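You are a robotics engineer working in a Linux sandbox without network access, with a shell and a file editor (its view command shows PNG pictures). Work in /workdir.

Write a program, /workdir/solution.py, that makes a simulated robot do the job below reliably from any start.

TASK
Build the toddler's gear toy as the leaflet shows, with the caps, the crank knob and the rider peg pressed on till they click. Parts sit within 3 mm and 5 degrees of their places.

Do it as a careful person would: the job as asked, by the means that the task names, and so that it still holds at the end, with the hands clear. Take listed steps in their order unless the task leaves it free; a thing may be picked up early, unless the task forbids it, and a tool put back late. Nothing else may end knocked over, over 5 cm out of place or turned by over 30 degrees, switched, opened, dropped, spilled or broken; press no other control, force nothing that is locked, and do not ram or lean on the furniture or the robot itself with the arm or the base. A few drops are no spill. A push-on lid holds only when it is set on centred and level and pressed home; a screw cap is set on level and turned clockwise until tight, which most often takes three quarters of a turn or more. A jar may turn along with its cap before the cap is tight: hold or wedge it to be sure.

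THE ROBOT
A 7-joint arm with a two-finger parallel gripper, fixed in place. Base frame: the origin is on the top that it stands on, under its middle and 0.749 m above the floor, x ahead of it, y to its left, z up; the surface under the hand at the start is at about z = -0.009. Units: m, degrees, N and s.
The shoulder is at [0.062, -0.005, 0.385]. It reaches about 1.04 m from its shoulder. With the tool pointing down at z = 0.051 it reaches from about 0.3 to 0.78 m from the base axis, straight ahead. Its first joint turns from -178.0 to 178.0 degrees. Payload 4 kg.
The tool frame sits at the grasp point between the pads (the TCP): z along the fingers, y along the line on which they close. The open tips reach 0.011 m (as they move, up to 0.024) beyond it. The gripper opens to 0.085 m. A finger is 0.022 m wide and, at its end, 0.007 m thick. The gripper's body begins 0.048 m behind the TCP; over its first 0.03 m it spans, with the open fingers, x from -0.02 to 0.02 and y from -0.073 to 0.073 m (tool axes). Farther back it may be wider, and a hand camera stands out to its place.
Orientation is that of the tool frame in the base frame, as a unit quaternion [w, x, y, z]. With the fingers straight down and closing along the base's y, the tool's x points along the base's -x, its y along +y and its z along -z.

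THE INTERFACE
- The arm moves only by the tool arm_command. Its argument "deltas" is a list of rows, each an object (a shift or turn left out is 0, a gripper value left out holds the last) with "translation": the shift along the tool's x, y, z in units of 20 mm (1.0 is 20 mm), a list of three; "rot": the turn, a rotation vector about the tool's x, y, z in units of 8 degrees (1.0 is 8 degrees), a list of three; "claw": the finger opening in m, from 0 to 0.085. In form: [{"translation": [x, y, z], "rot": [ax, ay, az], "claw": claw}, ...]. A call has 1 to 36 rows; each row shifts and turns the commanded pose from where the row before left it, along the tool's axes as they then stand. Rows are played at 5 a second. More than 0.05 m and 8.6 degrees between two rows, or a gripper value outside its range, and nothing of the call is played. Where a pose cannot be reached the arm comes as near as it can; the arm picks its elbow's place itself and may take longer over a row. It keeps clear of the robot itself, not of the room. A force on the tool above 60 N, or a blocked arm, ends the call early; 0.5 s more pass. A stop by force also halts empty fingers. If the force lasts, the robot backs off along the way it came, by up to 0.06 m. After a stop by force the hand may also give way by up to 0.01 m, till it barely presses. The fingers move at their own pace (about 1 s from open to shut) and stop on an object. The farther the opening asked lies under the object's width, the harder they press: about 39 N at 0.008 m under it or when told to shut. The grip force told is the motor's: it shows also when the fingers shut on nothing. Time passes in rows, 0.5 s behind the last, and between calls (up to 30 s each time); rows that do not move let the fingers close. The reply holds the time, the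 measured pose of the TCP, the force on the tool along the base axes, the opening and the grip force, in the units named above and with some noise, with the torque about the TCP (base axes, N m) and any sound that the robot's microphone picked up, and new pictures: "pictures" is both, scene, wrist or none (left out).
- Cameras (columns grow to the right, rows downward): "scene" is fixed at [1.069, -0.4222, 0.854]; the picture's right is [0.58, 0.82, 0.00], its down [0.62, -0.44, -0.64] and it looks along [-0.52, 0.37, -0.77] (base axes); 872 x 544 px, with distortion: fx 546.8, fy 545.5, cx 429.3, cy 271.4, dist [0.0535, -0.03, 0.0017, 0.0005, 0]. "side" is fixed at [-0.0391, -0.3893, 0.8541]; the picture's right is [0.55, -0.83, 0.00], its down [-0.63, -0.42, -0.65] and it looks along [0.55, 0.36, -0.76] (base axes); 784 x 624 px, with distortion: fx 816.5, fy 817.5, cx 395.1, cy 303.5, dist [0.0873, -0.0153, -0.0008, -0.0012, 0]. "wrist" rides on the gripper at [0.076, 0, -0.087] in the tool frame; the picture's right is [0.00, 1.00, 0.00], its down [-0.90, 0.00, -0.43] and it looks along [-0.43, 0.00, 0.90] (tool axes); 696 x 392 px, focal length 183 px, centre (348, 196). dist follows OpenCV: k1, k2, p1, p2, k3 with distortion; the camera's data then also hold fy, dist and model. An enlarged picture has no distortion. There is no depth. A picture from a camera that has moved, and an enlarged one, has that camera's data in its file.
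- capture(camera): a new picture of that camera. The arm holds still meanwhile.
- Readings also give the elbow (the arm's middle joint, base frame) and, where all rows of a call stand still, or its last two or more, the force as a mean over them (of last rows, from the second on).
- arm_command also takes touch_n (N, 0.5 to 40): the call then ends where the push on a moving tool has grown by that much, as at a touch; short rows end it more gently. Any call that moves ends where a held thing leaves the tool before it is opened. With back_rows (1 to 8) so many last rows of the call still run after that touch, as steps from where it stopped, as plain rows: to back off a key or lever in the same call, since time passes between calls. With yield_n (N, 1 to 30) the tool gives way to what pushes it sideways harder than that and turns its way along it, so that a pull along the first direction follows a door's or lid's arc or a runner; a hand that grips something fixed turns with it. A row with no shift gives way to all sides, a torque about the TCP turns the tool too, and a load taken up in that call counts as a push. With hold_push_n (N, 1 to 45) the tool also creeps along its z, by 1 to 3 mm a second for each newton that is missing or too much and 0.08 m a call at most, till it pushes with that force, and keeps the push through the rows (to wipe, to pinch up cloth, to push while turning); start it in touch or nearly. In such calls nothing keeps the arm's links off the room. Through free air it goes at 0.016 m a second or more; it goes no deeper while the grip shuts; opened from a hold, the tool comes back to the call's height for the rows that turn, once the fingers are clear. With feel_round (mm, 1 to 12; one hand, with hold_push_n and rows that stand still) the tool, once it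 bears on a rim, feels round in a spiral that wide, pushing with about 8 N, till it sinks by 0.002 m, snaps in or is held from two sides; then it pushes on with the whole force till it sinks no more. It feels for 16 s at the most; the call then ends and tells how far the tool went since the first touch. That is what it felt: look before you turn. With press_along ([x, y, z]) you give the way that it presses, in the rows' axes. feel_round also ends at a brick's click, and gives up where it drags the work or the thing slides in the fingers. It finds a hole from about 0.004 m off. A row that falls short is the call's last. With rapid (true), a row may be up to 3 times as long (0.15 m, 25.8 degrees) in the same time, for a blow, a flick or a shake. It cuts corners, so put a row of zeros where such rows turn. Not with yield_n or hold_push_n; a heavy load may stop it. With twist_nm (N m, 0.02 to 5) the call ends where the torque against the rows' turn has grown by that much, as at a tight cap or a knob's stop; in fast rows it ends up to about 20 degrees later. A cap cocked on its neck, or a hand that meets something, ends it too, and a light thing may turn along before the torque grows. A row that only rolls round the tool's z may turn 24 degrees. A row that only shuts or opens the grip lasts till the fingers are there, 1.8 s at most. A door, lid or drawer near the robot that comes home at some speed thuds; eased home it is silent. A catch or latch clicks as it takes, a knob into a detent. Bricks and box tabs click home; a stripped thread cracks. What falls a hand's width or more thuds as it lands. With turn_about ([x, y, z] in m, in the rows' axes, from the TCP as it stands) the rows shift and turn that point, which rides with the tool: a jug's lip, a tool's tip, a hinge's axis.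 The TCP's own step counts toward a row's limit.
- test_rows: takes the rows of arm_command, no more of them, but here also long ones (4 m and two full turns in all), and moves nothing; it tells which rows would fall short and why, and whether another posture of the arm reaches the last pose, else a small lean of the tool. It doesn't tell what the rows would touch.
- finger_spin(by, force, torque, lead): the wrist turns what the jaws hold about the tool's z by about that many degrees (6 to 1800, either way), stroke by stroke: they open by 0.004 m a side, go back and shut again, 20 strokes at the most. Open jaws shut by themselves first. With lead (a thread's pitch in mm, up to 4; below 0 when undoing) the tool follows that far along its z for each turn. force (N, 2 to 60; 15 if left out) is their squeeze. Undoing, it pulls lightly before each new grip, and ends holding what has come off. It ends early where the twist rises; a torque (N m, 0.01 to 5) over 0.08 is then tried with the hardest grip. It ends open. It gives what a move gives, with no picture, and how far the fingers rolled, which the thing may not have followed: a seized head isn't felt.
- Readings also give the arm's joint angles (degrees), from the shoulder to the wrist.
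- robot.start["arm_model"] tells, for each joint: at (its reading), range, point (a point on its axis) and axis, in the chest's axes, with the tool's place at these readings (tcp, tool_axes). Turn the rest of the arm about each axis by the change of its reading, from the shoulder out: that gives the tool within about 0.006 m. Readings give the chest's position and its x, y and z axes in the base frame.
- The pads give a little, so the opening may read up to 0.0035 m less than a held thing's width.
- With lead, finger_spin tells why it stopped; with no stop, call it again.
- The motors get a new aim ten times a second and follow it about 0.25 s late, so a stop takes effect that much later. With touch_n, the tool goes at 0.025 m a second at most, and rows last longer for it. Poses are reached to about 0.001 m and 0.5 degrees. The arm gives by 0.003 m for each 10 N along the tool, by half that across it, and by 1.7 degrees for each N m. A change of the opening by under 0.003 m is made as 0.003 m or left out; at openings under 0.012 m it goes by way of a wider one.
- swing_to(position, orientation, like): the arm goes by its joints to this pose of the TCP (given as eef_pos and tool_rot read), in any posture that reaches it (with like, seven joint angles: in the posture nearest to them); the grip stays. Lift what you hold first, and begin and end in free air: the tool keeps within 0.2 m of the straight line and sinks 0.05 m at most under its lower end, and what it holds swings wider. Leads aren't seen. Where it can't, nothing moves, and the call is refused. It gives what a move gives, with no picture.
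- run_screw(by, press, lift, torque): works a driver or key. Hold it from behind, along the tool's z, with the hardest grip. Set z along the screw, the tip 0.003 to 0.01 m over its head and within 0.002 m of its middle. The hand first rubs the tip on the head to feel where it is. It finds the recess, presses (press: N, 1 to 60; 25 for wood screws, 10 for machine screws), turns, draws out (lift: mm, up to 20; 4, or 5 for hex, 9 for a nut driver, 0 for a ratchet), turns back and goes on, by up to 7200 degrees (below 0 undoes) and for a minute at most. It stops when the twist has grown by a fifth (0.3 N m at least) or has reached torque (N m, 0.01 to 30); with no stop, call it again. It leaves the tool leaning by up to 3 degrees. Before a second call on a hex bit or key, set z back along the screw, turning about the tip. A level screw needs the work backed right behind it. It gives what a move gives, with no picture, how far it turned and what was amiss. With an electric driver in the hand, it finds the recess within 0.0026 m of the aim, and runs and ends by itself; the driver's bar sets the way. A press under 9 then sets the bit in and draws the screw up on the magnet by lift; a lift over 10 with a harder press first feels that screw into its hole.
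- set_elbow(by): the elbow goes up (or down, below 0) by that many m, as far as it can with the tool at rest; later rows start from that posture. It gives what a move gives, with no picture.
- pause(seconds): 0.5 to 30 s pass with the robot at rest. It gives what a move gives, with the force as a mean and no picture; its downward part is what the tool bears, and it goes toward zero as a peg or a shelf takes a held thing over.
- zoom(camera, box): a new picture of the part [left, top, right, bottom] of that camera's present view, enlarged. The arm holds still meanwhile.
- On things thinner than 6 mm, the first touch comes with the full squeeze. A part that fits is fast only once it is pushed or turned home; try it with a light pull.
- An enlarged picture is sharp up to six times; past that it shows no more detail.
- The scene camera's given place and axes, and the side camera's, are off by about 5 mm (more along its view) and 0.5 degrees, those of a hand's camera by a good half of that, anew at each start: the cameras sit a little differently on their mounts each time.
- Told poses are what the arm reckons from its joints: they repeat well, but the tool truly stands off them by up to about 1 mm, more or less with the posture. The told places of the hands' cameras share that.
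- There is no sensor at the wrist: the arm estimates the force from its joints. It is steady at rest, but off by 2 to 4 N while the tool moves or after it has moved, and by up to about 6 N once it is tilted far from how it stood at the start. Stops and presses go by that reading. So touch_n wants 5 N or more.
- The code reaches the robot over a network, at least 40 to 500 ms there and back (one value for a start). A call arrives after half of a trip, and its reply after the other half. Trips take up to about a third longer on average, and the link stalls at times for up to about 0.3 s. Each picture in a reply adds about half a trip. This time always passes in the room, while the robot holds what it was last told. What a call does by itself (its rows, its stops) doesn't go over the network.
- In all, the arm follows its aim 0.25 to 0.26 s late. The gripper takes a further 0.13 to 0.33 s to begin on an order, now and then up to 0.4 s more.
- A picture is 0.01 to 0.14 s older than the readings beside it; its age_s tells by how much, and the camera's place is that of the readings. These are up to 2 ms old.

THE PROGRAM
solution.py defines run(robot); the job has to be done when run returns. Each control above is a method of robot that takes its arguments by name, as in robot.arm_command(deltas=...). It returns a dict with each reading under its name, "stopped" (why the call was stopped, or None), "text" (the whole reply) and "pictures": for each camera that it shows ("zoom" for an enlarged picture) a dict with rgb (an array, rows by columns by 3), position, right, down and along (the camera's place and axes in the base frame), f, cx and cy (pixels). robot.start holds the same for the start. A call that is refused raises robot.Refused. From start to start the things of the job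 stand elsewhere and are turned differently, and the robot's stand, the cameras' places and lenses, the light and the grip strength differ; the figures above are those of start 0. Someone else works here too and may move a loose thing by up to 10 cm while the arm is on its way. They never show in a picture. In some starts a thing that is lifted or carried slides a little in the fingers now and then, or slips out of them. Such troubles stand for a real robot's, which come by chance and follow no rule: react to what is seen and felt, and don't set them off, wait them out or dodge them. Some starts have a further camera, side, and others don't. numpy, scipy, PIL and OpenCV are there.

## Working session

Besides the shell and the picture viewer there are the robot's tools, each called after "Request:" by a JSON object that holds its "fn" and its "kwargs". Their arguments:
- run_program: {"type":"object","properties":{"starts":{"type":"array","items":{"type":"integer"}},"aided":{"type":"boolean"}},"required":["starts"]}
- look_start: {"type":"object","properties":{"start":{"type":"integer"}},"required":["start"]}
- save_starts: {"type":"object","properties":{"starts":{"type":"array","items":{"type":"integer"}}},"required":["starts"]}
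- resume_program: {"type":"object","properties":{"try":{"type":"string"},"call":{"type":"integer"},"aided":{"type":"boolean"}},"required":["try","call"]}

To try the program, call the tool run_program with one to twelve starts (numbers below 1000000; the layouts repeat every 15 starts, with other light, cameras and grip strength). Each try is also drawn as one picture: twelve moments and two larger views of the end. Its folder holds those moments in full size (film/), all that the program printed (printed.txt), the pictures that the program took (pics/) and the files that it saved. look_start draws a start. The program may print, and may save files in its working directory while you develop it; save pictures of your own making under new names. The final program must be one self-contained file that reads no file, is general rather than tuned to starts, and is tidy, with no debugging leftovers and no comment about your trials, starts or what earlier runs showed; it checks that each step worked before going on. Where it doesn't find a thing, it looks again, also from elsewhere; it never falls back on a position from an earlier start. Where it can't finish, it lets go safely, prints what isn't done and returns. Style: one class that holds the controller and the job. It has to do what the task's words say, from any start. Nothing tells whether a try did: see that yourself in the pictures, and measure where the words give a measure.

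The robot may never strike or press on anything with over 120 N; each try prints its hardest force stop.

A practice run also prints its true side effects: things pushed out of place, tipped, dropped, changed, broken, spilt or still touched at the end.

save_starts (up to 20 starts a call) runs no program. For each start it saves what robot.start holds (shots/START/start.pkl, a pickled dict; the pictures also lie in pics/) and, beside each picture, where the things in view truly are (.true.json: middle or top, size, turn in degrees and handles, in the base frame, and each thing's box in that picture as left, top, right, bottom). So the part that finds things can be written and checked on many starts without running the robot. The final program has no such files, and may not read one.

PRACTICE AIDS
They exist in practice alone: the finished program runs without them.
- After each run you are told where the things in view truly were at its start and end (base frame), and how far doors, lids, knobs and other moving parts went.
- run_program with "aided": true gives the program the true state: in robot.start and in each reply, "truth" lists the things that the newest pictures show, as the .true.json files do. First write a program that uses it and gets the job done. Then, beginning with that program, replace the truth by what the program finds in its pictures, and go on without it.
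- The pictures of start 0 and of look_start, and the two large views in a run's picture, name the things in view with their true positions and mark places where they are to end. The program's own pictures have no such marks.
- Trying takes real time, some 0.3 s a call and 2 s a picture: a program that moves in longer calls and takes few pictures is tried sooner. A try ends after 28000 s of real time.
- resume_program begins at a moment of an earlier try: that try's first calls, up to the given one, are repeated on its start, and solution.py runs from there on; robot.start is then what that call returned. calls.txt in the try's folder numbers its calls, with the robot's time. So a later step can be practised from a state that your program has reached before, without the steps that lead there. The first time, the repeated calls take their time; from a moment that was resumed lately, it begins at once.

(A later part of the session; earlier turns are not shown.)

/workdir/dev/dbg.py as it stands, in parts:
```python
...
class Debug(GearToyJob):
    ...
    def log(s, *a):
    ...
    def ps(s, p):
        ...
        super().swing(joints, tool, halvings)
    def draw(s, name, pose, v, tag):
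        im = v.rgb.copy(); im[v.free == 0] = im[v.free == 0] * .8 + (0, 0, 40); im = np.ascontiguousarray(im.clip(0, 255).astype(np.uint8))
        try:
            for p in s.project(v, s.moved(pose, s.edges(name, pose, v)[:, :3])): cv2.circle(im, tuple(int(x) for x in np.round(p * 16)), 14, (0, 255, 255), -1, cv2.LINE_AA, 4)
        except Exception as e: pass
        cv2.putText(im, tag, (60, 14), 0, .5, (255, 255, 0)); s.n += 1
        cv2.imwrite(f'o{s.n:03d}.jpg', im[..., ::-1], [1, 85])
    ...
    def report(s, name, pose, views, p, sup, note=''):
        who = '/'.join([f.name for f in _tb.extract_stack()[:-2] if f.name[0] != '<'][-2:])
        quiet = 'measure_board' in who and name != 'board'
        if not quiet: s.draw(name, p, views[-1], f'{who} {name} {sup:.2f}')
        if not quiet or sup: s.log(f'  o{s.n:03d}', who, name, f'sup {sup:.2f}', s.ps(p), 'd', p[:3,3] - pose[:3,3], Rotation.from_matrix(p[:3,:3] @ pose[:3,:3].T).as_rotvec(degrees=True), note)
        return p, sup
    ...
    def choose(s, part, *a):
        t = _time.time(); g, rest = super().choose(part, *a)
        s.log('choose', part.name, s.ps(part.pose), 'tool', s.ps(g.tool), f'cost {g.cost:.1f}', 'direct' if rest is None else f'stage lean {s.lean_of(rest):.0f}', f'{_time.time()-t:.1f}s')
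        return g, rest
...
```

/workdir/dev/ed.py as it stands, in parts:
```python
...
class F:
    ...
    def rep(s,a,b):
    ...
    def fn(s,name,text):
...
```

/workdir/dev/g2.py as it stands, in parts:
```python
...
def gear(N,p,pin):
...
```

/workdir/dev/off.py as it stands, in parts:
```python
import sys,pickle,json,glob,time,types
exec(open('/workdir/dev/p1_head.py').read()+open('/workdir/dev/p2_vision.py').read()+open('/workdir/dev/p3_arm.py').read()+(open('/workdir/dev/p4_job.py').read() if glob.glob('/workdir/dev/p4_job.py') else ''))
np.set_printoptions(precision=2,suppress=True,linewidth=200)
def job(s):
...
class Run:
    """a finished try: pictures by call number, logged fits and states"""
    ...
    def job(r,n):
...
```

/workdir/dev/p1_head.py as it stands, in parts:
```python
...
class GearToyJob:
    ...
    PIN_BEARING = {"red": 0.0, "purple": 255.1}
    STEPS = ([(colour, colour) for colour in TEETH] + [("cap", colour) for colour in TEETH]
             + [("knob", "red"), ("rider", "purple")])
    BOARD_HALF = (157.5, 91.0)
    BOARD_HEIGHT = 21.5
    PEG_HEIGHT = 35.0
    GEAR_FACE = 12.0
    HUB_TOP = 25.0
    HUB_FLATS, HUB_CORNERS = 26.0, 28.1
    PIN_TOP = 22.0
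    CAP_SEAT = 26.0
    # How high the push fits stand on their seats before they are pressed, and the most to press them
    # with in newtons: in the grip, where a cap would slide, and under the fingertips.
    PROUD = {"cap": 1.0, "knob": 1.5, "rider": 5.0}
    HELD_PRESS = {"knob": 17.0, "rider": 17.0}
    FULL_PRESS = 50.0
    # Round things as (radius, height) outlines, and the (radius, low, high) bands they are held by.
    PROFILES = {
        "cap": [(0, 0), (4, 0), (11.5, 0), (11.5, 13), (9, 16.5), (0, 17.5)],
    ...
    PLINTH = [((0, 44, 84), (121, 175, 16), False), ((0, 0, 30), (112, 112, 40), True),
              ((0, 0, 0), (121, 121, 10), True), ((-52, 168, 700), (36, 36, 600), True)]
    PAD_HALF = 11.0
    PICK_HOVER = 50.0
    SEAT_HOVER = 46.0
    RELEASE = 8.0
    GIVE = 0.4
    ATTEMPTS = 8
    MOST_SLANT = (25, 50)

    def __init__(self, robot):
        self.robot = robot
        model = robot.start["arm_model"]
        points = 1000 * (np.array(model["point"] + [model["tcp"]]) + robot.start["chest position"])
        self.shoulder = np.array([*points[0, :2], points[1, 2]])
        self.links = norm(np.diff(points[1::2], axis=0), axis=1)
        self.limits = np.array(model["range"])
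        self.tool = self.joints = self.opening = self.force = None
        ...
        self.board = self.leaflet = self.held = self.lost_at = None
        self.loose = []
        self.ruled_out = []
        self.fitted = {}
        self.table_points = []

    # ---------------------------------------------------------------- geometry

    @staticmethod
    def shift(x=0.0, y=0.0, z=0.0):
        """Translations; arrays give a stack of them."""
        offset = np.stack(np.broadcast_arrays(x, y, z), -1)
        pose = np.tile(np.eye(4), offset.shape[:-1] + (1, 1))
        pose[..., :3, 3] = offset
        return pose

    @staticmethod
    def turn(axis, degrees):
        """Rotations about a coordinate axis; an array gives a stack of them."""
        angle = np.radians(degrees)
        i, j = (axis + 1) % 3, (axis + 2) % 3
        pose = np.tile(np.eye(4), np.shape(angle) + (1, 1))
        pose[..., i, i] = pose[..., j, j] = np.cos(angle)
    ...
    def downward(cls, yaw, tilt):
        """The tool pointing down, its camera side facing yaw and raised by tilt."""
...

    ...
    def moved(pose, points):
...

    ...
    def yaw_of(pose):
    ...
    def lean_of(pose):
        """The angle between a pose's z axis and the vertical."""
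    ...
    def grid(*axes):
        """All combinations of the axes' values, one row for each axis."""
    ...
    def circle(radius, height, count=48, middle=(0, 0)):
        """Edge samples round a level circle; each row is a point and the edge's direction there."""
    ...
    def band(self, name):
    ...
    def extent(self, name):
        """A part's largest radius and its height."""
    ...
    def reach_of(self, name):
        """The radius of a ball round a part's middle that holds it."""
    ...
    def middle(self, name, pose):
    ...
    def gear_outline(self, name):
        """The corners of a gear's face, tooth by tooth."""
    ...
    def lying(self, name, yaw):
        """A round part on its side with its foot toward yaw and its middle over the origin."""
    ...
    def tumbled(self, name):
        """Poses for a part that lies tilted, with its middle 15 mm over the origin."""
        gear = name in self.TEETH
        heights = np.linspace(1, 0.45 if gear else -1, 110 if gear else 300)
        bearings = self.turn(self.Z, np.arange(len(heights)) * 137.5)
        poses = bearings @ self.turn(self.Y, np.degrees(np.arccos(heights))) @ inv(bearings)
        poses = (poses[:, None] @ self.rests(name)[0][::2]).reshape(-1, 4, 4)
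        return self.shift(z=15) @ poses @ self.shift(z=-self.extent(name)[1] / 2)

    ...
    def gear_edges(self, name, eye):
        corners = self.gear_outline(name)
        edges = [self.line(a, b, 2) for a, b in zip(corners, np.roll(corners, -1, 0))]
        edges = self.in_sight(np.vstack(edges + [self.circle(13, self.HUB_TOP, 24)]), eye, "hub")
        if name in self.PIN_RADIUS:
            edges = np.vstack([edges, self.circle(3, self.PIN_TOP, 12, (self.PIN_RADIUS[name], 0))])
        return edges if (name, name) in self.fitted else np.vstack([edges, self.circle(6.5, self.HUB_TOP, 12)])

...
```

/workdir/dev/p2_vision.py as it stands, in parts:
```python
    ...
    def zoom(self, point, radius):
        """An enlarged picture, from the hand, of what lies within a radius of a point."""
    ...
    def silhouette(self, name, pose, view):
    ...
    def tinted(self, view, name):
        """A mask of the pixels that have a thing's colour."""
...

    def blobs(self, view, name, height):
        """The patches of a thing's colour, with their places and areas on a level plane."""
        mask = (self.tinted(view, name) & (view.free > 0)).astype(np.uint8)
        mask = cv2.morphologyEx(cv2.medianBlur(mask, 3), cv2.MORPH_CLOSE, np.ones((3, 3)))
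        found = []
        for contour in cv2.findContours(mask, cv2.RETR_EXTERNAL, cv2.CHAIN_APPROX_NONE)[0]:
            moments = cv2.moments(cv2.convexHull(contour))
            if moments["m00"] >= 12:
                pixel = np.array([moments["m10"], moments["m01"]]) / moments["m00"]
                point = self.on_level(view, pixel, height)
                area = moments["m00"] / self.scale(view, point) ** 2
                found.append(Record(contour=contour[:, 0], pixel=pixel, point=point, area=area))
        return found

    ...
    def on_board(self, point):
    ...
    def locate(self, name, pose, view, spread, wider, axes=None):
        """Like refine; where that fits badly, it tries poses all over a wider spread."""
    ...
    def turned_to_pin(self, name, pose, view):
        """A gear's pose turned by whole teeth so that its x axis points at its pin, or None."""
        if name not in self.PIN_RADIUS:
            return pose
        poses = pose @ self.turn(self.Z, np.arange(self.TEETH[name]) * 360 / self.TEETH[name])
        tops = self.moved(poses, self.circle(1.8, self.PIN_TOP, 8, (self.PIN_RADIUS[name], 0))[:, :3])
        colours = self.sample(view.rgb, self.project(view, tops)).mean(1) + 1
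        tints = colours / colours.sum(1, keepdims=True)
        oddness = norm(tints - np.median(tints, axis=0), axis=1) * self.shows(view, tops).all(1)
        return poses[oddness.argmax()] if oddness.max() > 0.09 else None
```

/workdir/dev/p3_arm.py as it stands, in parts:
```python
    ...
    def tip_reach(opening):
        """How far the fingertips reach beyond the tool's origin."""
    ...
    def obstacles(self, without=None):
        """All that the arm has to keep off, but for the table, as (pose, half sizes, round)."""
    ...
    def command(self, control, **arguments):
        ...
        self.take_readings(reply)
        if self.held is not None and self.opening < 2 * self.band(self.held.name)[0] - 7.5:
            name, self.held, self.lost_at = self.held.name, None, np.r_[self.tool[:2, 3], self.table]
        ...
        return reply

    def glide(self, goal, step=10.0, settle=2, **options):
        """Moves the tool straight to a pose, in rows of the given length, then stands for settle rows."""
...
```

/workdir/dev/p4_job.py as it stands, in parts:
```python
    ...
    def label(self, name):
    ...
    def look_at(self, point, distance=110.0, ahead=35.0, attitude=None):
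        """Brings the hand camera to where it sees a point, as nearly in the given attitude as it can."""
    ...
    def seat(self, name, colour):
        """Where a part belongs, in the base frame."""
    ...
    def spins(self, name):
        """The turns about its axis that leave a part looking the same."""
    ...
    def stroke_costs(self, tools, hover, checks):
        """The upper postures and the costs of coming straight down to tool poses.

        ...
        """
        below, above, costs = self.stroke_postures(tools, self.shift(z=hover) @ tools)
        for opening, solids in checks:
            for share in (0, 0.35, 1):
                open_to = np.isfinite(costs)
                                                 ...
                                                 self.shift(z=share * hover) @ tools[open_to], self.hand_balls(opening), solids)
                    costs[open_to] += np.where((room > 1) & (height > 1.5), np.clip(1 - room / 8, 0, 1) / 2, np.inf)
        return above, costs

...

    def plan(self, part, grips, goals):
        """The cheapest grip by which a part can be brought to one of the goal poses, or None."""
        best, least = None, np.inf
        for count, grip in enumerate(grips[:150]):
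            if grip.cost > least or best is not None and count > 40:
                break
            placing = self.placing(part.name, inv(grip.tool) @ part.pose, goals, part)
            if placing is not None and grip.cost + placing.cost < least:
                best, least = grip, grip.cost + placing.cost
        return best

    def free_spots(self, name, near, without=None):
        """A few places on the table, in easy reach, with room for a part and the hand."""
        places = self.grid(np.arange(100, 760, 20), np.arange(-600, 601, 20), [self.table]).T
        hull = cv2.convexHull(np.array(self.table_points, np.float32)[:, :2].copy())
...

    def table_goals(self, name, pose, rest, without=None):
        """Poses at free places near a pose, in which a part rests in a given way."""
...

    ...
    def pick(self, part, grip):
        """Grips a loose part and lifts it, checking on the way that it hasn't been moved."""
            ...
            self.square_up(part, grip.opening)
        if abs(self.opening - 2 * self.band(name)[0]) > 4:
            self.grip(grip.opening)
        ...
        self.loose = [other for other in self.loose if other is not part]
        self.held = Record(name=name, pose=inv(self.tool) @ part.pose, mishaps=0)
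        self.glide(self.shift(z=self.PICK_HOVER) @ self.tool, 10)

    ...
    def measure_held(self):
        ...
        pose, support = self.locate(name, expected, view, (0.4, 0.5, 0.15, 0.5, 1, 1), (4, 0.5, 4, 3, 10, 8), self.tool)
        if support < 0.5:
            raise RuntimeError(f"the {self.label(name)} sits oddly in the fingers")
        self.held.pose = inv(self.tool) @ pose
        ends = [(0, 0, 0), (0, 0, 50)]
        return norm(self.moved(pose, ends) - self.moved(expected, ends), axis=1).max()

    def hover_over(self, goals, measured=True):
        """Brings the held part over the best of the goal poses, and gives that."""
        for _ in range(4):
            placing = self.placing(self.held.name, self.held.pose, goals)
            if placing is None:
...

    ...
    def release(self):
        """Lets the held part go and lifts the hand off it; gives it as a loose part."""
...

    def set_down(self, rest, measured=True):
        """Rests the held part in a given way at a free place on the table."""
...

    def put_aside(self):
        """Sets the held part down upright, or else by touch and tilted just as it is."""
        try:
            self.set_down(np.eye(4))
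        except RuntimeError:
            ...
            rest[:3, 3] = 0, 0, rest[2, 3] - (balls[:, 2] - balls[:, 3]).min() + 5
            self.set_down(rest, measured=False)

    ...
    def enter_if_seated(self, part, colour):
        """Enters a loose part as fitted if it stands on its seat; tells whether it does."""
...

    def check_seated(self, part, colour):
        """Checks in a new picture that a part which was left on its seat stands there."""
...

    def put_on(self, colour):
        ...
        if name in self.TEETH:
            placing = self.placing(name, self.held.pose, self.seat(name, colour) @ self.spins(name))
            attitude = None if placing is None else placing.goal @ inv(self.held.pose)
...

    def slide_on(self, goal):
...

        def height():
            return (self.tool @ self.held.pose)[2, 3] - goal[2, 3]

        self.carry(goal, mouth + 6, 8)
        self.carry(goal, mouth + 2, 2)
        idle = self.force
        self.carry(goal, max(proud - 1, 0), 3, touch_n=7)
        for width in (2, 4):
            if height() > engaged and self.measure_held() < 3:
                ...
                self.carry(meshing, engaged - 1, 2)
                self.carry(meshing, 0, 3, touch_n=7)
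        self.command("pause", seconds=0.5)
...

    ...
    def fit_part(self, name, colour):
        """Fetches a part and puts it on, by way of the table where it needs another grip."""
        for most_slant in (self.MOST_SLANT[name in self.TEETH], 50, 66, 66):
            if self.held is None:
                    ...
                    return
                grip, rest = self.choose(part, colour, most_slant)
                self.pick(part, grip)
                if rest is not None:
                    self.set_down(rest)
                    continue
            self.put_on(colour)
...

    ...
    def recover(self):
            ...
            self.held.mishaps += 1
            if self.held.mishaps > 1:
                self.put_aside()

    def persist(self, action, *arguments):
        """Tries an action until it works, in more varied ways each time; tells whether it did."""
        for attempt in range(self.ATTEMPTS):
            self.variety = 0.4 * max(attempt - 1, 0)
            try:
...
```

```bash
cd /workdir/dev; cp p*.py dbg.py bak/; cat > e1.py <<'E'
from ed import F
with F('p1_head.py') as f:
    f.rep('''    HUB_FLATS, HUB_CORNERS = 26.0, 28.1
''', '''    HUB_FLATS, HUB_CORNERS = 26.0, 28.1
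    THREE_TEETH = 43.3
''')
    f.fn('rests', '''
    def on_edge(self, name, lean):
        """A gear on each of its teeth, leaning so that it falls on its back over the origin."""
        radius, teeth = self.extent(name)[0], self.TEETH[name]
        poses = (self.shift(-radius) @ self.turn(self.Y, -lean) @ self.shift(radius)
                 @ self.turn(self.Z, np.arange(teeth) * 360 / teeth))
        return self.shift(z=-self.moved(poses[0], self.gear_outline(name) * (1, 1, 0))[:, 2].min()) @ poses

    def rests(self, name):
        """The ways in which a part can rest on a level top, each as a stack of poses."""
        upright = self.turn(self.Z, np.arange(8) * 45 / self.TEETH[name] if name in self.TEETH else [0])
        ways = [upright]
        if name not in self.HELD_PRESS:
            ways.append(self.shift(z=self.extent(name)[1]) @ self.turn(self.X, 180) @ upright)
        if name not in self.TEETH:
            ways += np.split(self.lying(name, np.arange(0, 360, 10)), 2)
        return ways
''')
    f.rep('''        gear = name in self.TEETH
        heights = np.linspace(1, 0.45 if gear else -1, 110 if gear else 300)
''', '''        heights = np.linspace(1, -1, 360)
''')
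    f.rep('''        corners = self.gear_outline(name)
        edges = [self.line(a, b, 2) for a, b in zip(corners, np.roll(corners, -1, 0))]
''', '''        """The teeth, hub, pin and bore on that side of a gear which faces the eye."""
        corners = self.gear_outline(name) * (1, 1, eye[2] > 0)
        edges = [self.line(a, b, 2) for a, b in zip(corners, np.roll(corners, -1, 0))]
        if eye[2] <= 0:
            return np.vstack(edges + [self.circle(8, 0, 24), self.circle(6.5, 1.5, 24)])
''')
with F('p2_vision.py') as f:
    f.rep('''    def blobs(''', '''    def has_colour(self, name, pose, view):
        """Whether a view shows a part's colour where the part would be at a pose."""
        inside = (self.silhouette(name, pose, view) & view.free) > 0
        return self.tinted(view, name)[inside].sum() > 0.25 * inside.sum()

    def blobs(''')
    f.rep('''        if name not in self.PIN_RADIUS:
            return pose
''', '''        if name not in self.PIN_RADIUS or self.lean_of(pose) > self.TOPPLED:
            return pose
''')
with F('p1_head.py') as f:
    f.rep('''    MOST_SLANT = (25, 50)
''', '''    MOST_SLANT = 66.0
    TOPPLED = 75.0
    # Grips for a part in a tight place, plainest first, as (shift aside, shift back, room to open).
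    EASES = [(0, 0, 14), (0, 4, 14), (5, 0, 14), (-5, 0, 14), (0, 4, 7), (5, 4, 7), (-5, 4, 7),
             (0, 8, 7), (7, 8, 7), (-7, 8, 7)]
''')
with F('p3_arm.py') as f:
    f.rep('self.opening < 2 * self.band(self.held.name)[0] - 7.5:', 'self.opening < self.held.width - 7.5:')
with F('p4_job.py') as f:
    f.fn('grips', '''
    def pad_places(self, part):
        """Where the pads can lie on a part: on its round band, or across three teeth of a toppled gear.

        Gives the pads' poses, points along the line that they would squeeze, a cost for each and the width.
        """
        name, (radius, low, high), lean = part.name, self.band(part.name), self.lean_of(part.pose)
        by_teeth = name in self.TEETH and lean > self.TOPPLED
        yaws, tilts = self.grid(np.arange(0, 360, 360 / self.TEETH[name] if by_teeth else 11.25),
                                np.arange(0 if by_teeth else -180, 180, 7.5))
        corner = self.PAD_HALF * (abs(np.cos(np.radians(tilts))) + abs(np.sin(np.radians(tilts))))
        width, line, costs = 2 * radius, 0.0, np.zeros(len(yaws))
        if by_teeth:
            width, line, low, high, tilts = self.THREE_TEETH, self.gear_outline(name)[9, 0], 0, low, -tilts
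            pads = self.shift(line - 9 + corner, 0, high / 2)
        elif name in self.TEETH:
            pads, costs = self.shift(z=low + 3 + corner), abs(self.wrapped(yaws - 22.5, 45)) / 8
        else:
            yaws += self.uphill(part.pose)
            pads = self.shift(-np.sign(tilts) * np.maximum(corner + 3 - radius, 0) * (lean > 60), 0, (low + high) / 2)
        frames = part.pose @ self.turn(self.Z, yaws)
        squeezed = self.moved(frames, [(line, 0, z + 0.5) for z in range(low, high)])
        return frames @ pads @ self.downward(0, tilts), squeezed, costs, width

    def grips(self, part, ease, skew=0.0):
        """The ways of gripping a loose part, cheapest first; skew turns the jaws off square."""
        pads, squeezed, costs, width = self.pad_places(part)
        aside, back, room = ease
        opening = width + (room if width != self.THREE_TEETH else 8) + 0.7 * abs(skew)
        pads[:, :3, :3] = self.turn(self.Z, skew)[:3, :3] @ pads[:, :3, :3]
        pads = pads @ self.shift(aside, 0, -back)
        lowest = pads[:, 2, 3] - abs(pads[:, 2, :3]) @ (self.PAD_HALF, opening / 2 + 7, self.PAD_HALF)
        floor = self.table + self.BOARD_HEIGHT * self.on_board(part.pose[:3, 3])
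        pads[:, 2, 3] += np.maximum(floor + 3 - lowest, 0)
        squeezed = self.moved(inv(pads), squeezed)
        gripped = ((abs(squeezed[..., 0]) < self.PAD_HALF) & (squeezed[..., 2] < self.PAD_HALF)).sum(1)
        slant, roll = 180 - self.lean_of(pads), np.degrees(np.arcsin(abs(pads[:, 2, 1]).clip(0, 1)))
        costs = costs + slant / 25 + roll / 5 + np.maximum(8 - gripped, 0) / 4
        usable = (slant < self.MOST_SLANT) & (gripped >= 4) & (roll < 35)
        if not usable.any():
            return []
        tools = pads[usable] @ self.shift(z=self.PAD_HALF - self.tip_reach(width))
        solids = self.obstacles(without=part)
        own = self.solids(part.name, part.pose, 0) if width != self.THREE_TEETH else []
        joints, strokes = self.stroke_costs(tools, self.PICK_HOVER, ((opening, solids + own), (width, solids + own[2:])))
        costs = costs[usable] + strokes
        return [Record(tool=tools[k], joints=joints[k], cost=costs[k], opening=opening, width=width)
                for k in np.argsort(costs) if np.isfinite(costs[k])]
''')
    f.rep('''        for opening, solids in checks:
''', '''        least = 1.5 if self.held is None else -0.5
        for opening, solids in checks:
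''')
    f.rep('np.where((room > 1) & (height > 1.5),', 'np.where(np.minimum(room + 0.5, height) > least,')
    f.fn('placing', '''
    def placing(self, in_hand, width, goals, without=None):
        """The cheapest of the goal poses for a part that sits in the hand in a given way, or None."""
        goals = goals[180 - self.lean_of(goals @ inv(in_hand)) < self.MOST_SLANT + 6 * (self.held is not None)]
        if not len(goals):
            return None
        tools, solids = goals @ inv(in_hand), self.obstacles(without)
        joints, costs = self.stroke_costs(tools, self.SEAT_HOVER, ((width + self.RELEASE, solids), (width, solids)))
        costs += (180 - self.lean_of(tools)) / 25 + 10 * abs(tools[:, 2, 1])
        best = costs.argmin()
        return Record(goal=goals[best], joints=joints[best], cost=costs[best]) if np.isfinite(costs[best]) else None
''')
    f.fn('plan', '''
    def plan(self, part, grips, goals):
        """The cheapest grip by which a part can be brought to one of the goal poses, or None."""
        grips = [grip for grip in grips
                 if 180 - self.lean_of(goals @ (inv(part.pose) @ grip.tool)).max() < self.MOST_SLANT]
        best, least = None, np.inf
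        for count, grip in enumerate(grips[:150]):
            if grip.cost > least or best is not None and count > 40:
                break
            placing = self.placing(inv(grip.tool) @ part.pose, grip.width, goals, part)
            if placing is not None and grip.cost + placing.cost < least:
                best, least = grip, grip.cost + placing.cost
        return best
''')
    f.fn('table_goals', '''
    def table_goals(self, name, pose, rests, without=None):
        """Poses at free places near a pose, in which a part rests in one of the given ways."""
        spots = self.free_spots(name, pose[:3, 3], without)[:, None] @ self.turn(self.Z, np.arange(0, 360, 30))
        return (spots[:, :, None] @ rests).reshape(-1, 4, 4)
''')
    f.fn('choose', '''
    def regrips(self, part, ease, grips):
        """Ways to put a part down so that it lies better, as pairs of grips and resting poses."""
        name = part.name
        yield grips, np.eye(4)[None]
        if name in self.TEETH:
            for lean in (30, 45, 60, 68):
                yield grips, self.on_edge(name, lean)
        else:
            if abs(self.lean_of(part.pose) - 90) > 20:
                yield grips, self.lying(name, 0) @ self.turn(self.Z, -self.uphill(part.pose)) @ self.spins(name)[::3]
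            for skew in (0, 15, -15, 30, -30, 45, -45):
                yield self.grips(part, ease, skew), self.lying(name, [0]) @ self.turn(self.Z, -self.uphill(part.pose))

    def choose(self, part, colour, most_slant):
        """A grip for a part, and how to rest it on the table first; None for that if it can go straight on."""
        for ease in self.EASES:
            grips = self.grips(part, ease)
            square = [grip for grip in grips if 180 - self.lean_of(inv(part.pose) @ grip.tool) < most_slant
                      and grip.width != self.THREE_TEETH]
            grip = self.plan(part, square, self.seat(part.name, colour) @ self.spins(part.name))
            if grip is not None:
                return grip, None
            for options, rests in self.regrips(part, ease, grips):
                grip = self.plan(part, options, self.table_goals(part.name, part.pose, rests, part))
                if grip is not None:
                    return grip, rests
        raise RuntimeError(f"the hand can't get at the {self.label(part.name)}")
''')
    f.rep('if abs(self.opening - 2 * self.band(name)[0]) > 4:', 'if abs(self.opening - grip.width) > 4:')
    f.rep('part.pose, mishaps=0)', 'part.pose, width=grip.width, mishaps=0)')
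    f.rep('self.placing(self.held.name, self.held.pose, goals)', 'self.placing(self.held.pose, self.held.width, goals)')
    f.rep('self.placing(name, self.held.pose, self.seat', 'self.placing(self.held.pose, self.held.width, self.seat')
    f.rep('''        if support < 0.5:
            raise RuntimeError(f"the {self.label(name)} sits oddly in the fingers")
        self.held.pose = inv(self.tool) @ pose
        ends = [(0, 0, 0), (0, 0, 50)]
        return norm(self.moved(pose, ends) - self.moved(expected, ends), axis=1).max()
''', '''        ends = [(0, 0, 0), (0, 0, max(self.extent(name)))]
        slid = norm(self.moved(pose, ends) - self.moved(expected, ends), axis=1).max()
        if support < (0.5 if slid < 3 else 0.6):
            raise RuntimeError(f"the {self.label(name)} sits oddly in the fingers")
        self.held.pose = inv(self.tool) @ pose
        return slid
''')
    f.fn('carry', '''
    def carry(self, goal, height, step):
        """Moves the held part straight to a height over a goal pose; tells whether it touched something."""
        return bool(self.glide(self.shift(z=height) @ goal @ inv(self.held.pose), step, touch_n=7)["stopped"])
''')
    f.fn('set_down', '''
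    def set_down(self, rests, measured=True):
        """Rests the held part in one of the given ways at a free place on the table."""
        goal = self.hover_over(self.table_goals(self.held.name, self.tool @ self.held.pose, rests), measured)
        self.carry(goal, 12, 5)
        self.carry(goal, -0.5 if measured else -15, 3)
        self.release()
''')
    f.rep('self.set_down(np.eye(4))', 'self.set_down(np.eye(4)[None])')
    f.rep('self.set_down(rest, measured=False)', 'self.set_down(rest[None], measured=False)')
    f.rep('''        self.carry(goal, mouth + 6, 8)
        self.carry(goal, mouth + 2, 2)
        idle = self.force
        self.carry(goal, max(proud - 1, 0), 3, touch_n=7)
''', '''        if self.carry(goal, mouth + 6, 5) or self.carry(goal, mouth + 2, 2):
            raise RuntimeError(f"the {self.label(name)} met something over its seat")
        idle = self.force
        self.carry(goal, max(proud - 1, 0), 3)
''')
    f.rep('self.carry(meshing, 0, 3, touch_n=7)', 'self.carry(meshing, 0, 3)')
    f.rep('''            return (self.tool @ self.held.pose)[2, 3] - goal[2, 3]
''', '''            return 0.0 if self.step in self.clicked else (self.tool @ self.held.pose)[2, 3] - goal[2, 3]
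''')
    f.fn('check_seated', '''
    def is_seated(self, part, colour):
        """Looks whether a part stands on its seat, and if so enters it as fitted."""
        view = self.zoom(self.middle(part.name, part.pose), self.reach_of(part.name) + 8)
        part.pose, support = self.locate(part.name, part.pose, view, (0.7, 0.7, 1.5, 1, 1, 3), (1, 1, 3, 2, 2, 6))
        return support > 0.55 and self.has_colour(part.name, part.pose, view) and self.enter_if_seated(part, colour)

    def check_seated(self, part, colour):
        if not self.is_seated(part, colour):
            raise RuntimeError(f"the {self.label(part.name)} doesn't sit right")
''')
    f.rep('(self.MOST_SLANT[name in self.TEETH], 50, 66, 66)', '(50 if name in self.TEETH else 25, 50, self.MOST_SLANT, self.MOST_SLANT)')
    f.rep('''                grip, rest = self.choose(part, colour, most_slant)
                self.pick(part, grip)
                if rest is not None:
                    self.set_down(rest)
''', '''                grip, rests = self.choose(part, colour, most_slant)
                self.pick(part, grip)
                if rests is not None:
                    self.set_down(rests)
''')
    f.rep('''            if self.held.mishaps > 1:
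                self.put_aside()
''', '''            if self.held.mishaps > 1:
                self.put_aside()
        if self.held is None and self.step in self.STEPS and self.step[0] == "cap" and self.step not in self.fitted:
            fallen_on = Record(name="cap", pose=self.seat(*self.step))
            self.look_at(fallen_on.pose[:3, 3], attitude=self.downward(self.yaw_of(self.tool), -20))
            self.is_seated(fallen_on, self.step[1])
''')
with F('p1_head.py') as f:
    f.rep('''    @staticmethod
    def wrapped(''', '''    @staticmethod
    def uphill(pose):
        """The bearing round a pose's z axis that points most nearly up."""
        return np.degrees(np.arctan2(pose[2, 1], pose[2, 0]))

    @staticmethod
    def wrapped(''')
with F('dbg.py') as f:
    f.rep("s.lean_of(rest):.0f", "s.lean_of(rest[0]):.0f")
    f.rep("    def draw(s,", """    def has_colour(s, name, pose, v):
        i = (s.silhouette(name, pose, v) & v.free) > 0; s.log('colour', name, f'{s.tinted(v, name)[i].mean():.2f}')
        return super().has_colour(name, pose, v)
    def measure(s, part):
        s.hush = True; r = super().measure(part); s.hush = False
        s.draw(part.name, part.pose, part.views[0], f'measure {r}'); s.log(f'  o{s.n:03d} MEASURED', r, part.name, s.ps(part.pose), 'tilted' * int(part.tilted), ' '.join(s.sups)); s.sups = []
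        return r
    hush = False; sups = []
    def draw(s,""")
    f.rep("        quiet = 'measure_board'", "        if s.hush: s.sups = s.sups + [f'{sup:.2f}@{s.lean_of(p):.0f}']; return p, sup\n        quiet = 'measure_board'")
E
python3 e1.py; ./mk.sh dbg.py x3.py; cat > g5.py <<'E'
from off import *
for name in ['016_start1','016_start4','016_start5','016_start6','016_start9','016_start10','016_start12','016_start13','016_start14','017_start15','017_start28']:
    r=Run(name); out={}
    for f in r.fits:
        if 'check_seated' in f.who and f.call in r.pic:
            j=r.job(f.call); v=r.view(j,f.call); pose=j.shift(*f.p)@j.turn(2,f.yaw)
            i=(j.silhouette(f.name,pose,v)&v.free)>0
            if i.any(): out.setdefault(f.name,[]).append(j.tinted(v,f.name)[i].mean())
    print(name,' '.join(f'{k[:3]} {min(x):.2f}' for k,x in out.items()))
E
python3 g5.py
```

```text
1737 ../solution.py
016_start1 red 0.89 yel 0.92 blu 0.92 gre 0.88 ora 0.90 pur 0.92 cap 0.97 kno 0.69 rid 0.79
016_start4 red 0.93 yel 0.94 blu 0.90 gre 0.87 ora 0.92 pur 0.93 cap 0.88 kno 0.77 rid 0.73
016_start5 red 0.94 yel 0.93 blu 0.88 gre 0.93 ora 0.69 pur 0.93 cap 0.84 kno 0.66 rid 0.74
016_start6 red 0.96 yel 0.95 blu 0.88 gre 0.88 ora 0.71 pur 0.92 cap 0.90 kno 0.77 rid 0.78
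016_start9 red 0.95 yel 0.93 blu 0.91 gre 0.88 ora 0.70 pur 0.91 cap 0.92 kno 0.74 rid 0.79
016_start10 red 0.93 yel 0.92 blu 0.88 gre 0.92 ora 0.92 pur 0.93 cap 0.90 kno 0.75 rid 0.74
016_start12 red 0.90 yel 0.89 blu 0.92 gre 0.87 ora 0.89 pur 0.93 cap 0.94 kno 0.67 rid 0.76
016_start13 red 0.90 yel 0.96 blu 0.88 gre 0.87 ora 0.91 pur 0.92 cap 0.91 kno 0.76 rid 0.76
016_start14 red 0.93 yel 0.93 blu 0.95 gre 0.90 ora 0.91 pur 0.93 cap 0.97 kno 0.90 rid 0.82
017_start15 red 0.90 yel 0.91 blu 0.88 gre 0.91 ora 0.87 pur 0.91 cap 0.89 kno 0.77 rid 0.77
017_start28 red 0.86 yel 0.69 blu 0.89 gre 0.87 ora 0.75 pur 0.91 cap 0.90
```

```bash
cd /workdir/dev; ls; cat mk.sh; cat dbg.py; cat x3.py; cat x2.py; wc -l p*.py
```

```text
bak
base0.py
board.npy
c1.py
dbg.py
e1.py
e2.py
ed.py
fitcap.py
g1.py
g2.py
g3.py
g4.py
g5.py
geo.py
lg
mk.sh
mont.py
off.py
p1_head.py
p2_vision.py
p3_arm.py
p4_job.py
sh
t_off.py
x1.py
x2.py
x3.py
yaws.py
#!/bin/bash
cd /workdir/dev; cat p1_head.py p2_vision.py p3_arm.py p4_job.py "$@" > ../solution.py; python3 -m py_compile ../solution.py && wc -l ../solution.py


import time as _time, sys as _sys, pickle as _pickle, traceback as _tb
np.set_printoptions(precision=2, suppress=True, linewidth=200)
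_STD = ('time','eef_pos','tool_rot','wrist_force','moment','opening','grip_force','joint angles','elbow','chest position','chest axes','truth','mean force')
class Debug(GearToyJob):
    ATTEMPTS = 6
    def __init__(s, robot, state=None):
        s.f = open('log.txt', 'w'); s.n = 0; s.t = 0; s.depth = 0; s.calls = 0; s.count = 0
        if state is None:
            _pickle.dump(robot.start, open('start.pkl', 'wb')); super().__init__(robot)
        else:
            import os; now = robot.start
            robot.start = _pickle.load(open(os.path.dirname(state) + '/start.pkl', 'rb')); _pickle.dump(robot.start, open('start.pkl', 'wb'))
            super().__init__(robot); s.__dict__.update(_pickle.load(open(state, 'rb')))
            s.clicked |= set(s.__dict__.get('done', []))
            s.calls = int(state.split('state')[-1][:-4]); s.take_readings(robot.pause(seconds=0.5))
    def log(s, *a):
        print(f'[{s.calls} {s.t:.0f}]', *a, file=s.f); s.f.flush()
    def ps(s, p):
        return f'{p[:3,3]} yaw {s.yaw_of(p):.1f} lean {s.lean_of(p):.1f}'
    def view_of(s, picture, camera):
        s.calls += 1
        return super().view_of(picture, camera)
    def take_readings(s, r):
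        super().take_readings(r); s.t = r['time']; s.calls += r is not s.robot.start
        extra = [l for l in r['text'].split('\n') if l.split(':')[0] not in _STD and l and not l.startswith('joints allow') and r is not s.robot.start]
        who = [f.name for f in _tb.extract_stack()[:-1] if f.name not in ('command', 'carry')][-3:]
        s.log('   ', '/'.join(who), s.tool[:3,3], f'sl {180-s.lean_of(s.tool):.0f} F', s.force, f'o {s.opening:.1f} g {r["grip_force"]}', s.joints.round().astype(int) if 'swing' in who else '', (r.get('stopped') or '')[:60], [e for e in extra if not e.startswith('stopped')] or '')
    def swing(s, joints, tool=None, halvings=4):
        if halvings < 4: s.log('HALVED', halvings, joints.round())
        super().swing(joints, tool, halvings)
    def has_colour(s, name, pose, v):
        i = (s.silhouette(name, pose, v) & v.free) > 0; s.log('colour', name, f'{s.tinted(v, name)[i].mean():.2f}')
        return super().has_colour(name, pose, v)
    def measure(s, part):
        s.hush = True; r = super().measure(part); s.hush = False
        s.draw(part.name, part.pose, part.views[0], f'measure {r}'); s.log(f'  o{s.n:03d} MEASURED', r, part.name, s.ps(part.pose), 'tilted' * int(part.tilted), ' '.join(s.sups)); s.sups = []
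        return r
    hush = False; sups = []
    def draw(s, name, pose, v, tag):
        im = v.rgb.copy(); im[v.free == 0] = im[v.free == 0] * .8 + (0, 0, 40); im = np.ascontiguousarray(im.clip(0, 255).astype(np.uint8))
        try:
            for p in s.project(v, s.moved(pose, s.edges(name, pose, v)[:, :3])): cv2.circle(im, tuple(int(x) for x in np.round(p * 16)), 14, (0, 255, 255), -1, cv2.LINE_AA, 4)
        except Exception as e: pass
        cv2.putText(im, tag, (60, 14), 0, .5, (255, 255, 0)); s.n += 1
        cv2.imwrite(f'o{s.n:03d}.jpg', im[..., ::-1], [1, 85])
    def refine(s, name, pose, views, spread, *a, **k):
        p, sup = super().refine(name, pose, views, spread, *a, **k)
        s.count += 1
        return (p, sup) if s.depth else s.report(name, pose, views, p, sup)
    def locate(s, name, pose, view, *a):
        s.depth = 1; s.count = 0
        p, sup = super().locate(name, pose, view, *a); s.depth = 0
        return s.report(name, pose, [view], p, sup, 'WIDE' * (s.count > 1))
    def report(s, name, pose, views, p, sup, note=''):
        who = '/'.join([f.name for f in _tb.extract_stack()[:-2] if f.name[0] != '<'][-2:])
        if s.hush: s.sups = s.sups + [f'{sup:.2f}@{s.lean_of(p):.0f}']; return p, sup
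        quiet = 'measure_board' in who and name != 'board'
        if not quiet: s.draw(name, p, views[-1], f'{who} {name} {sup:.2f}')
        if not quiet or sup: s.log(f'  o{s.n:03d}', who, name, f'sup {sup:.2f}', s.ps(p), 'd', p[:3,3] - pose[:3,3], Rotation.from_matrix(p[:3,:3] @ pose[:3,:3].T).as_rotvec(degrees=True), note)
        return p, sup
    def notice(s, views):
        t = _time.time(); super().notice(views)
        s.log('notice', [v.camera for v in views], f'{_time.time()-t:.1f}s', '; '.join(f'{p.name} {p.pose[0,3]:.0f},{p.pose[1,3]:.0f} {p.overlap:.2f}' for p in sorted(s.loose, key=lambda p: p.name)))
    def choose(s, part, *a):
        t = _time.time(); g, rest = super().choose(part, *a)
        s.log('choose', part.name, s.ps(part.pose), 'tool', s.ps(g.tool), f'cost {g.cost:.1f}', 'direct' if rest is None else f'stage lean {s.lean_of(rest[0]):.0f}', f'{_time.time()-t:.1f}s')
        return g, rest
    def do_step(s, name, colour):
        s.log('=====', name, colour)
        _pickle.dump({k: v for k, v in s.__dict__.items() if k in ('mounts', 'gains', 'table', 'board', 'leaflet', 'held', 'fitted', 'clicked', 'table_points')} | {'loose': [Record(name=p.name, pose=p.pose, overlap=p.overlap, views=[], guesses=p.guesses) for p in s.loose]}, open(f'state{s.calls}.pkl', 'wb'))
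        try: return super().do_step(name, colour)
        except RuntimeError as e:
            s.log('!!!!!', e); print(s.calls, end=' '); raise
    def get_ready(s):
        super().get_ready(); s.log('ready', s.ps(s.board), 'mount', s.mounts['wrist'][:3,3], 'leaflet', s.ps(s.leaflet))


def run(robot):
    job = Debug(robot)
    job.build()
    print('END', 14 - len(job.to_do()), 'of 14, t', job.t, 'calls', job.calls)


class Dropper(Debug):
    """Practice harness: opens the fingers part of the way along a carry."""
    ATTEMPTS = 6
    def do_step(s, name, colour):
        if (name, colour) not in s.__dict__.setdefault('seen_steps', {}):
            if not hasattr(s, 'dice'): s.dice = np.random.default_rng(int(abs(s.board[0, 3]) * 1000))
            s.seen_steps[name, colour] = s.dice.random() < {'cap': .5, 'knob': .8, 'rider': .8}.get(name, .5)
        return super().do_step(name, colour)
    def travel(s, tool, joints):
        if s.held is not None and s.seen_steps.get(s.step):
            s.seen_steps[s.step] = False
            path = s.route(joints); u = s.dice.uniform(.3, 1) * (len(path) - 1); k = int(u)
            for q in path[1:k + 1]: s.swing(q)
            s.swing(path[k] + (u - k) * (path[k + 1] - path[k]))
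            s.log('DROP', s.held.name, s.ps(s.tool @ s.held.pose), s.on_board(s.tool[:3, 3])); print('DROP', s.held.name, s.calls, end='; ')
            s.grip(s.opening + 6); s.grip(0)
        super().travel(tool, joints)
    def persist(s, action, *a):
        import io, contextlib
        out = io.StringIO()
        with contextlib.redirect_stdout(out): r = super().persist(action, *a)
        print(re.sub(r'\d+ Trouble: the [a-z ]* slipped out of the fingers.\n', '', out.getvalue()).replace('Trouble: the ', ''), end='')
        return r


def run(robot):
    job = Dropper(robot)
    job.build()
    print('END', 14 - len(job.to_do()), 'of 14, t', job.t, 'calls', job.calls)


def run(robot):
    s = Debug(robot, '/workdir/runs/014_start0/state482.pkl')
    goals = s.seat('rider', 'purple') @ s.spins('rider')
    p = s.placing('rider', s.held.pose, goals)
    path = s.route(p.joints)
    print('path', np.array(path).round())
    stops = np.array(list(s.stops_on(path))); print('stops', stops.round())
    home, tool = s.joints.copy(), s.tool.copy()
    def swing(like, pose=None):
        pose = s.forward(like[None])[2][0] if pose is None else pose
        try:
            r = robot.swing_to(position=(pose[:3, 3] / 1000).tolist(), like=like.tolist(), orientation=np.roll(Rotation.from_matrix(pose[:3, :3]).as_quat(), 1).tolist())
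            print('ok ', like.round(), '->', np.round(r['joint angles']), pose[:3,3].round()); return True
        except robot.Refused as e:
            print('REF', like.round(), pose[:3,3].round(), e); return False
    a = stops[0]
    for share in (1, 0.97, 0.93, 0.88, 0.8, 0.6, 0.4):
        if swing(home + share * (a - home)):
            if share < 1: swing(a)
            break
    for b in stops[1:]: swing(b)
  312 p1_head.py
  406 p2_vision.py
  241 p3_arm.py
  664 p4_job.py
 1623 total
```

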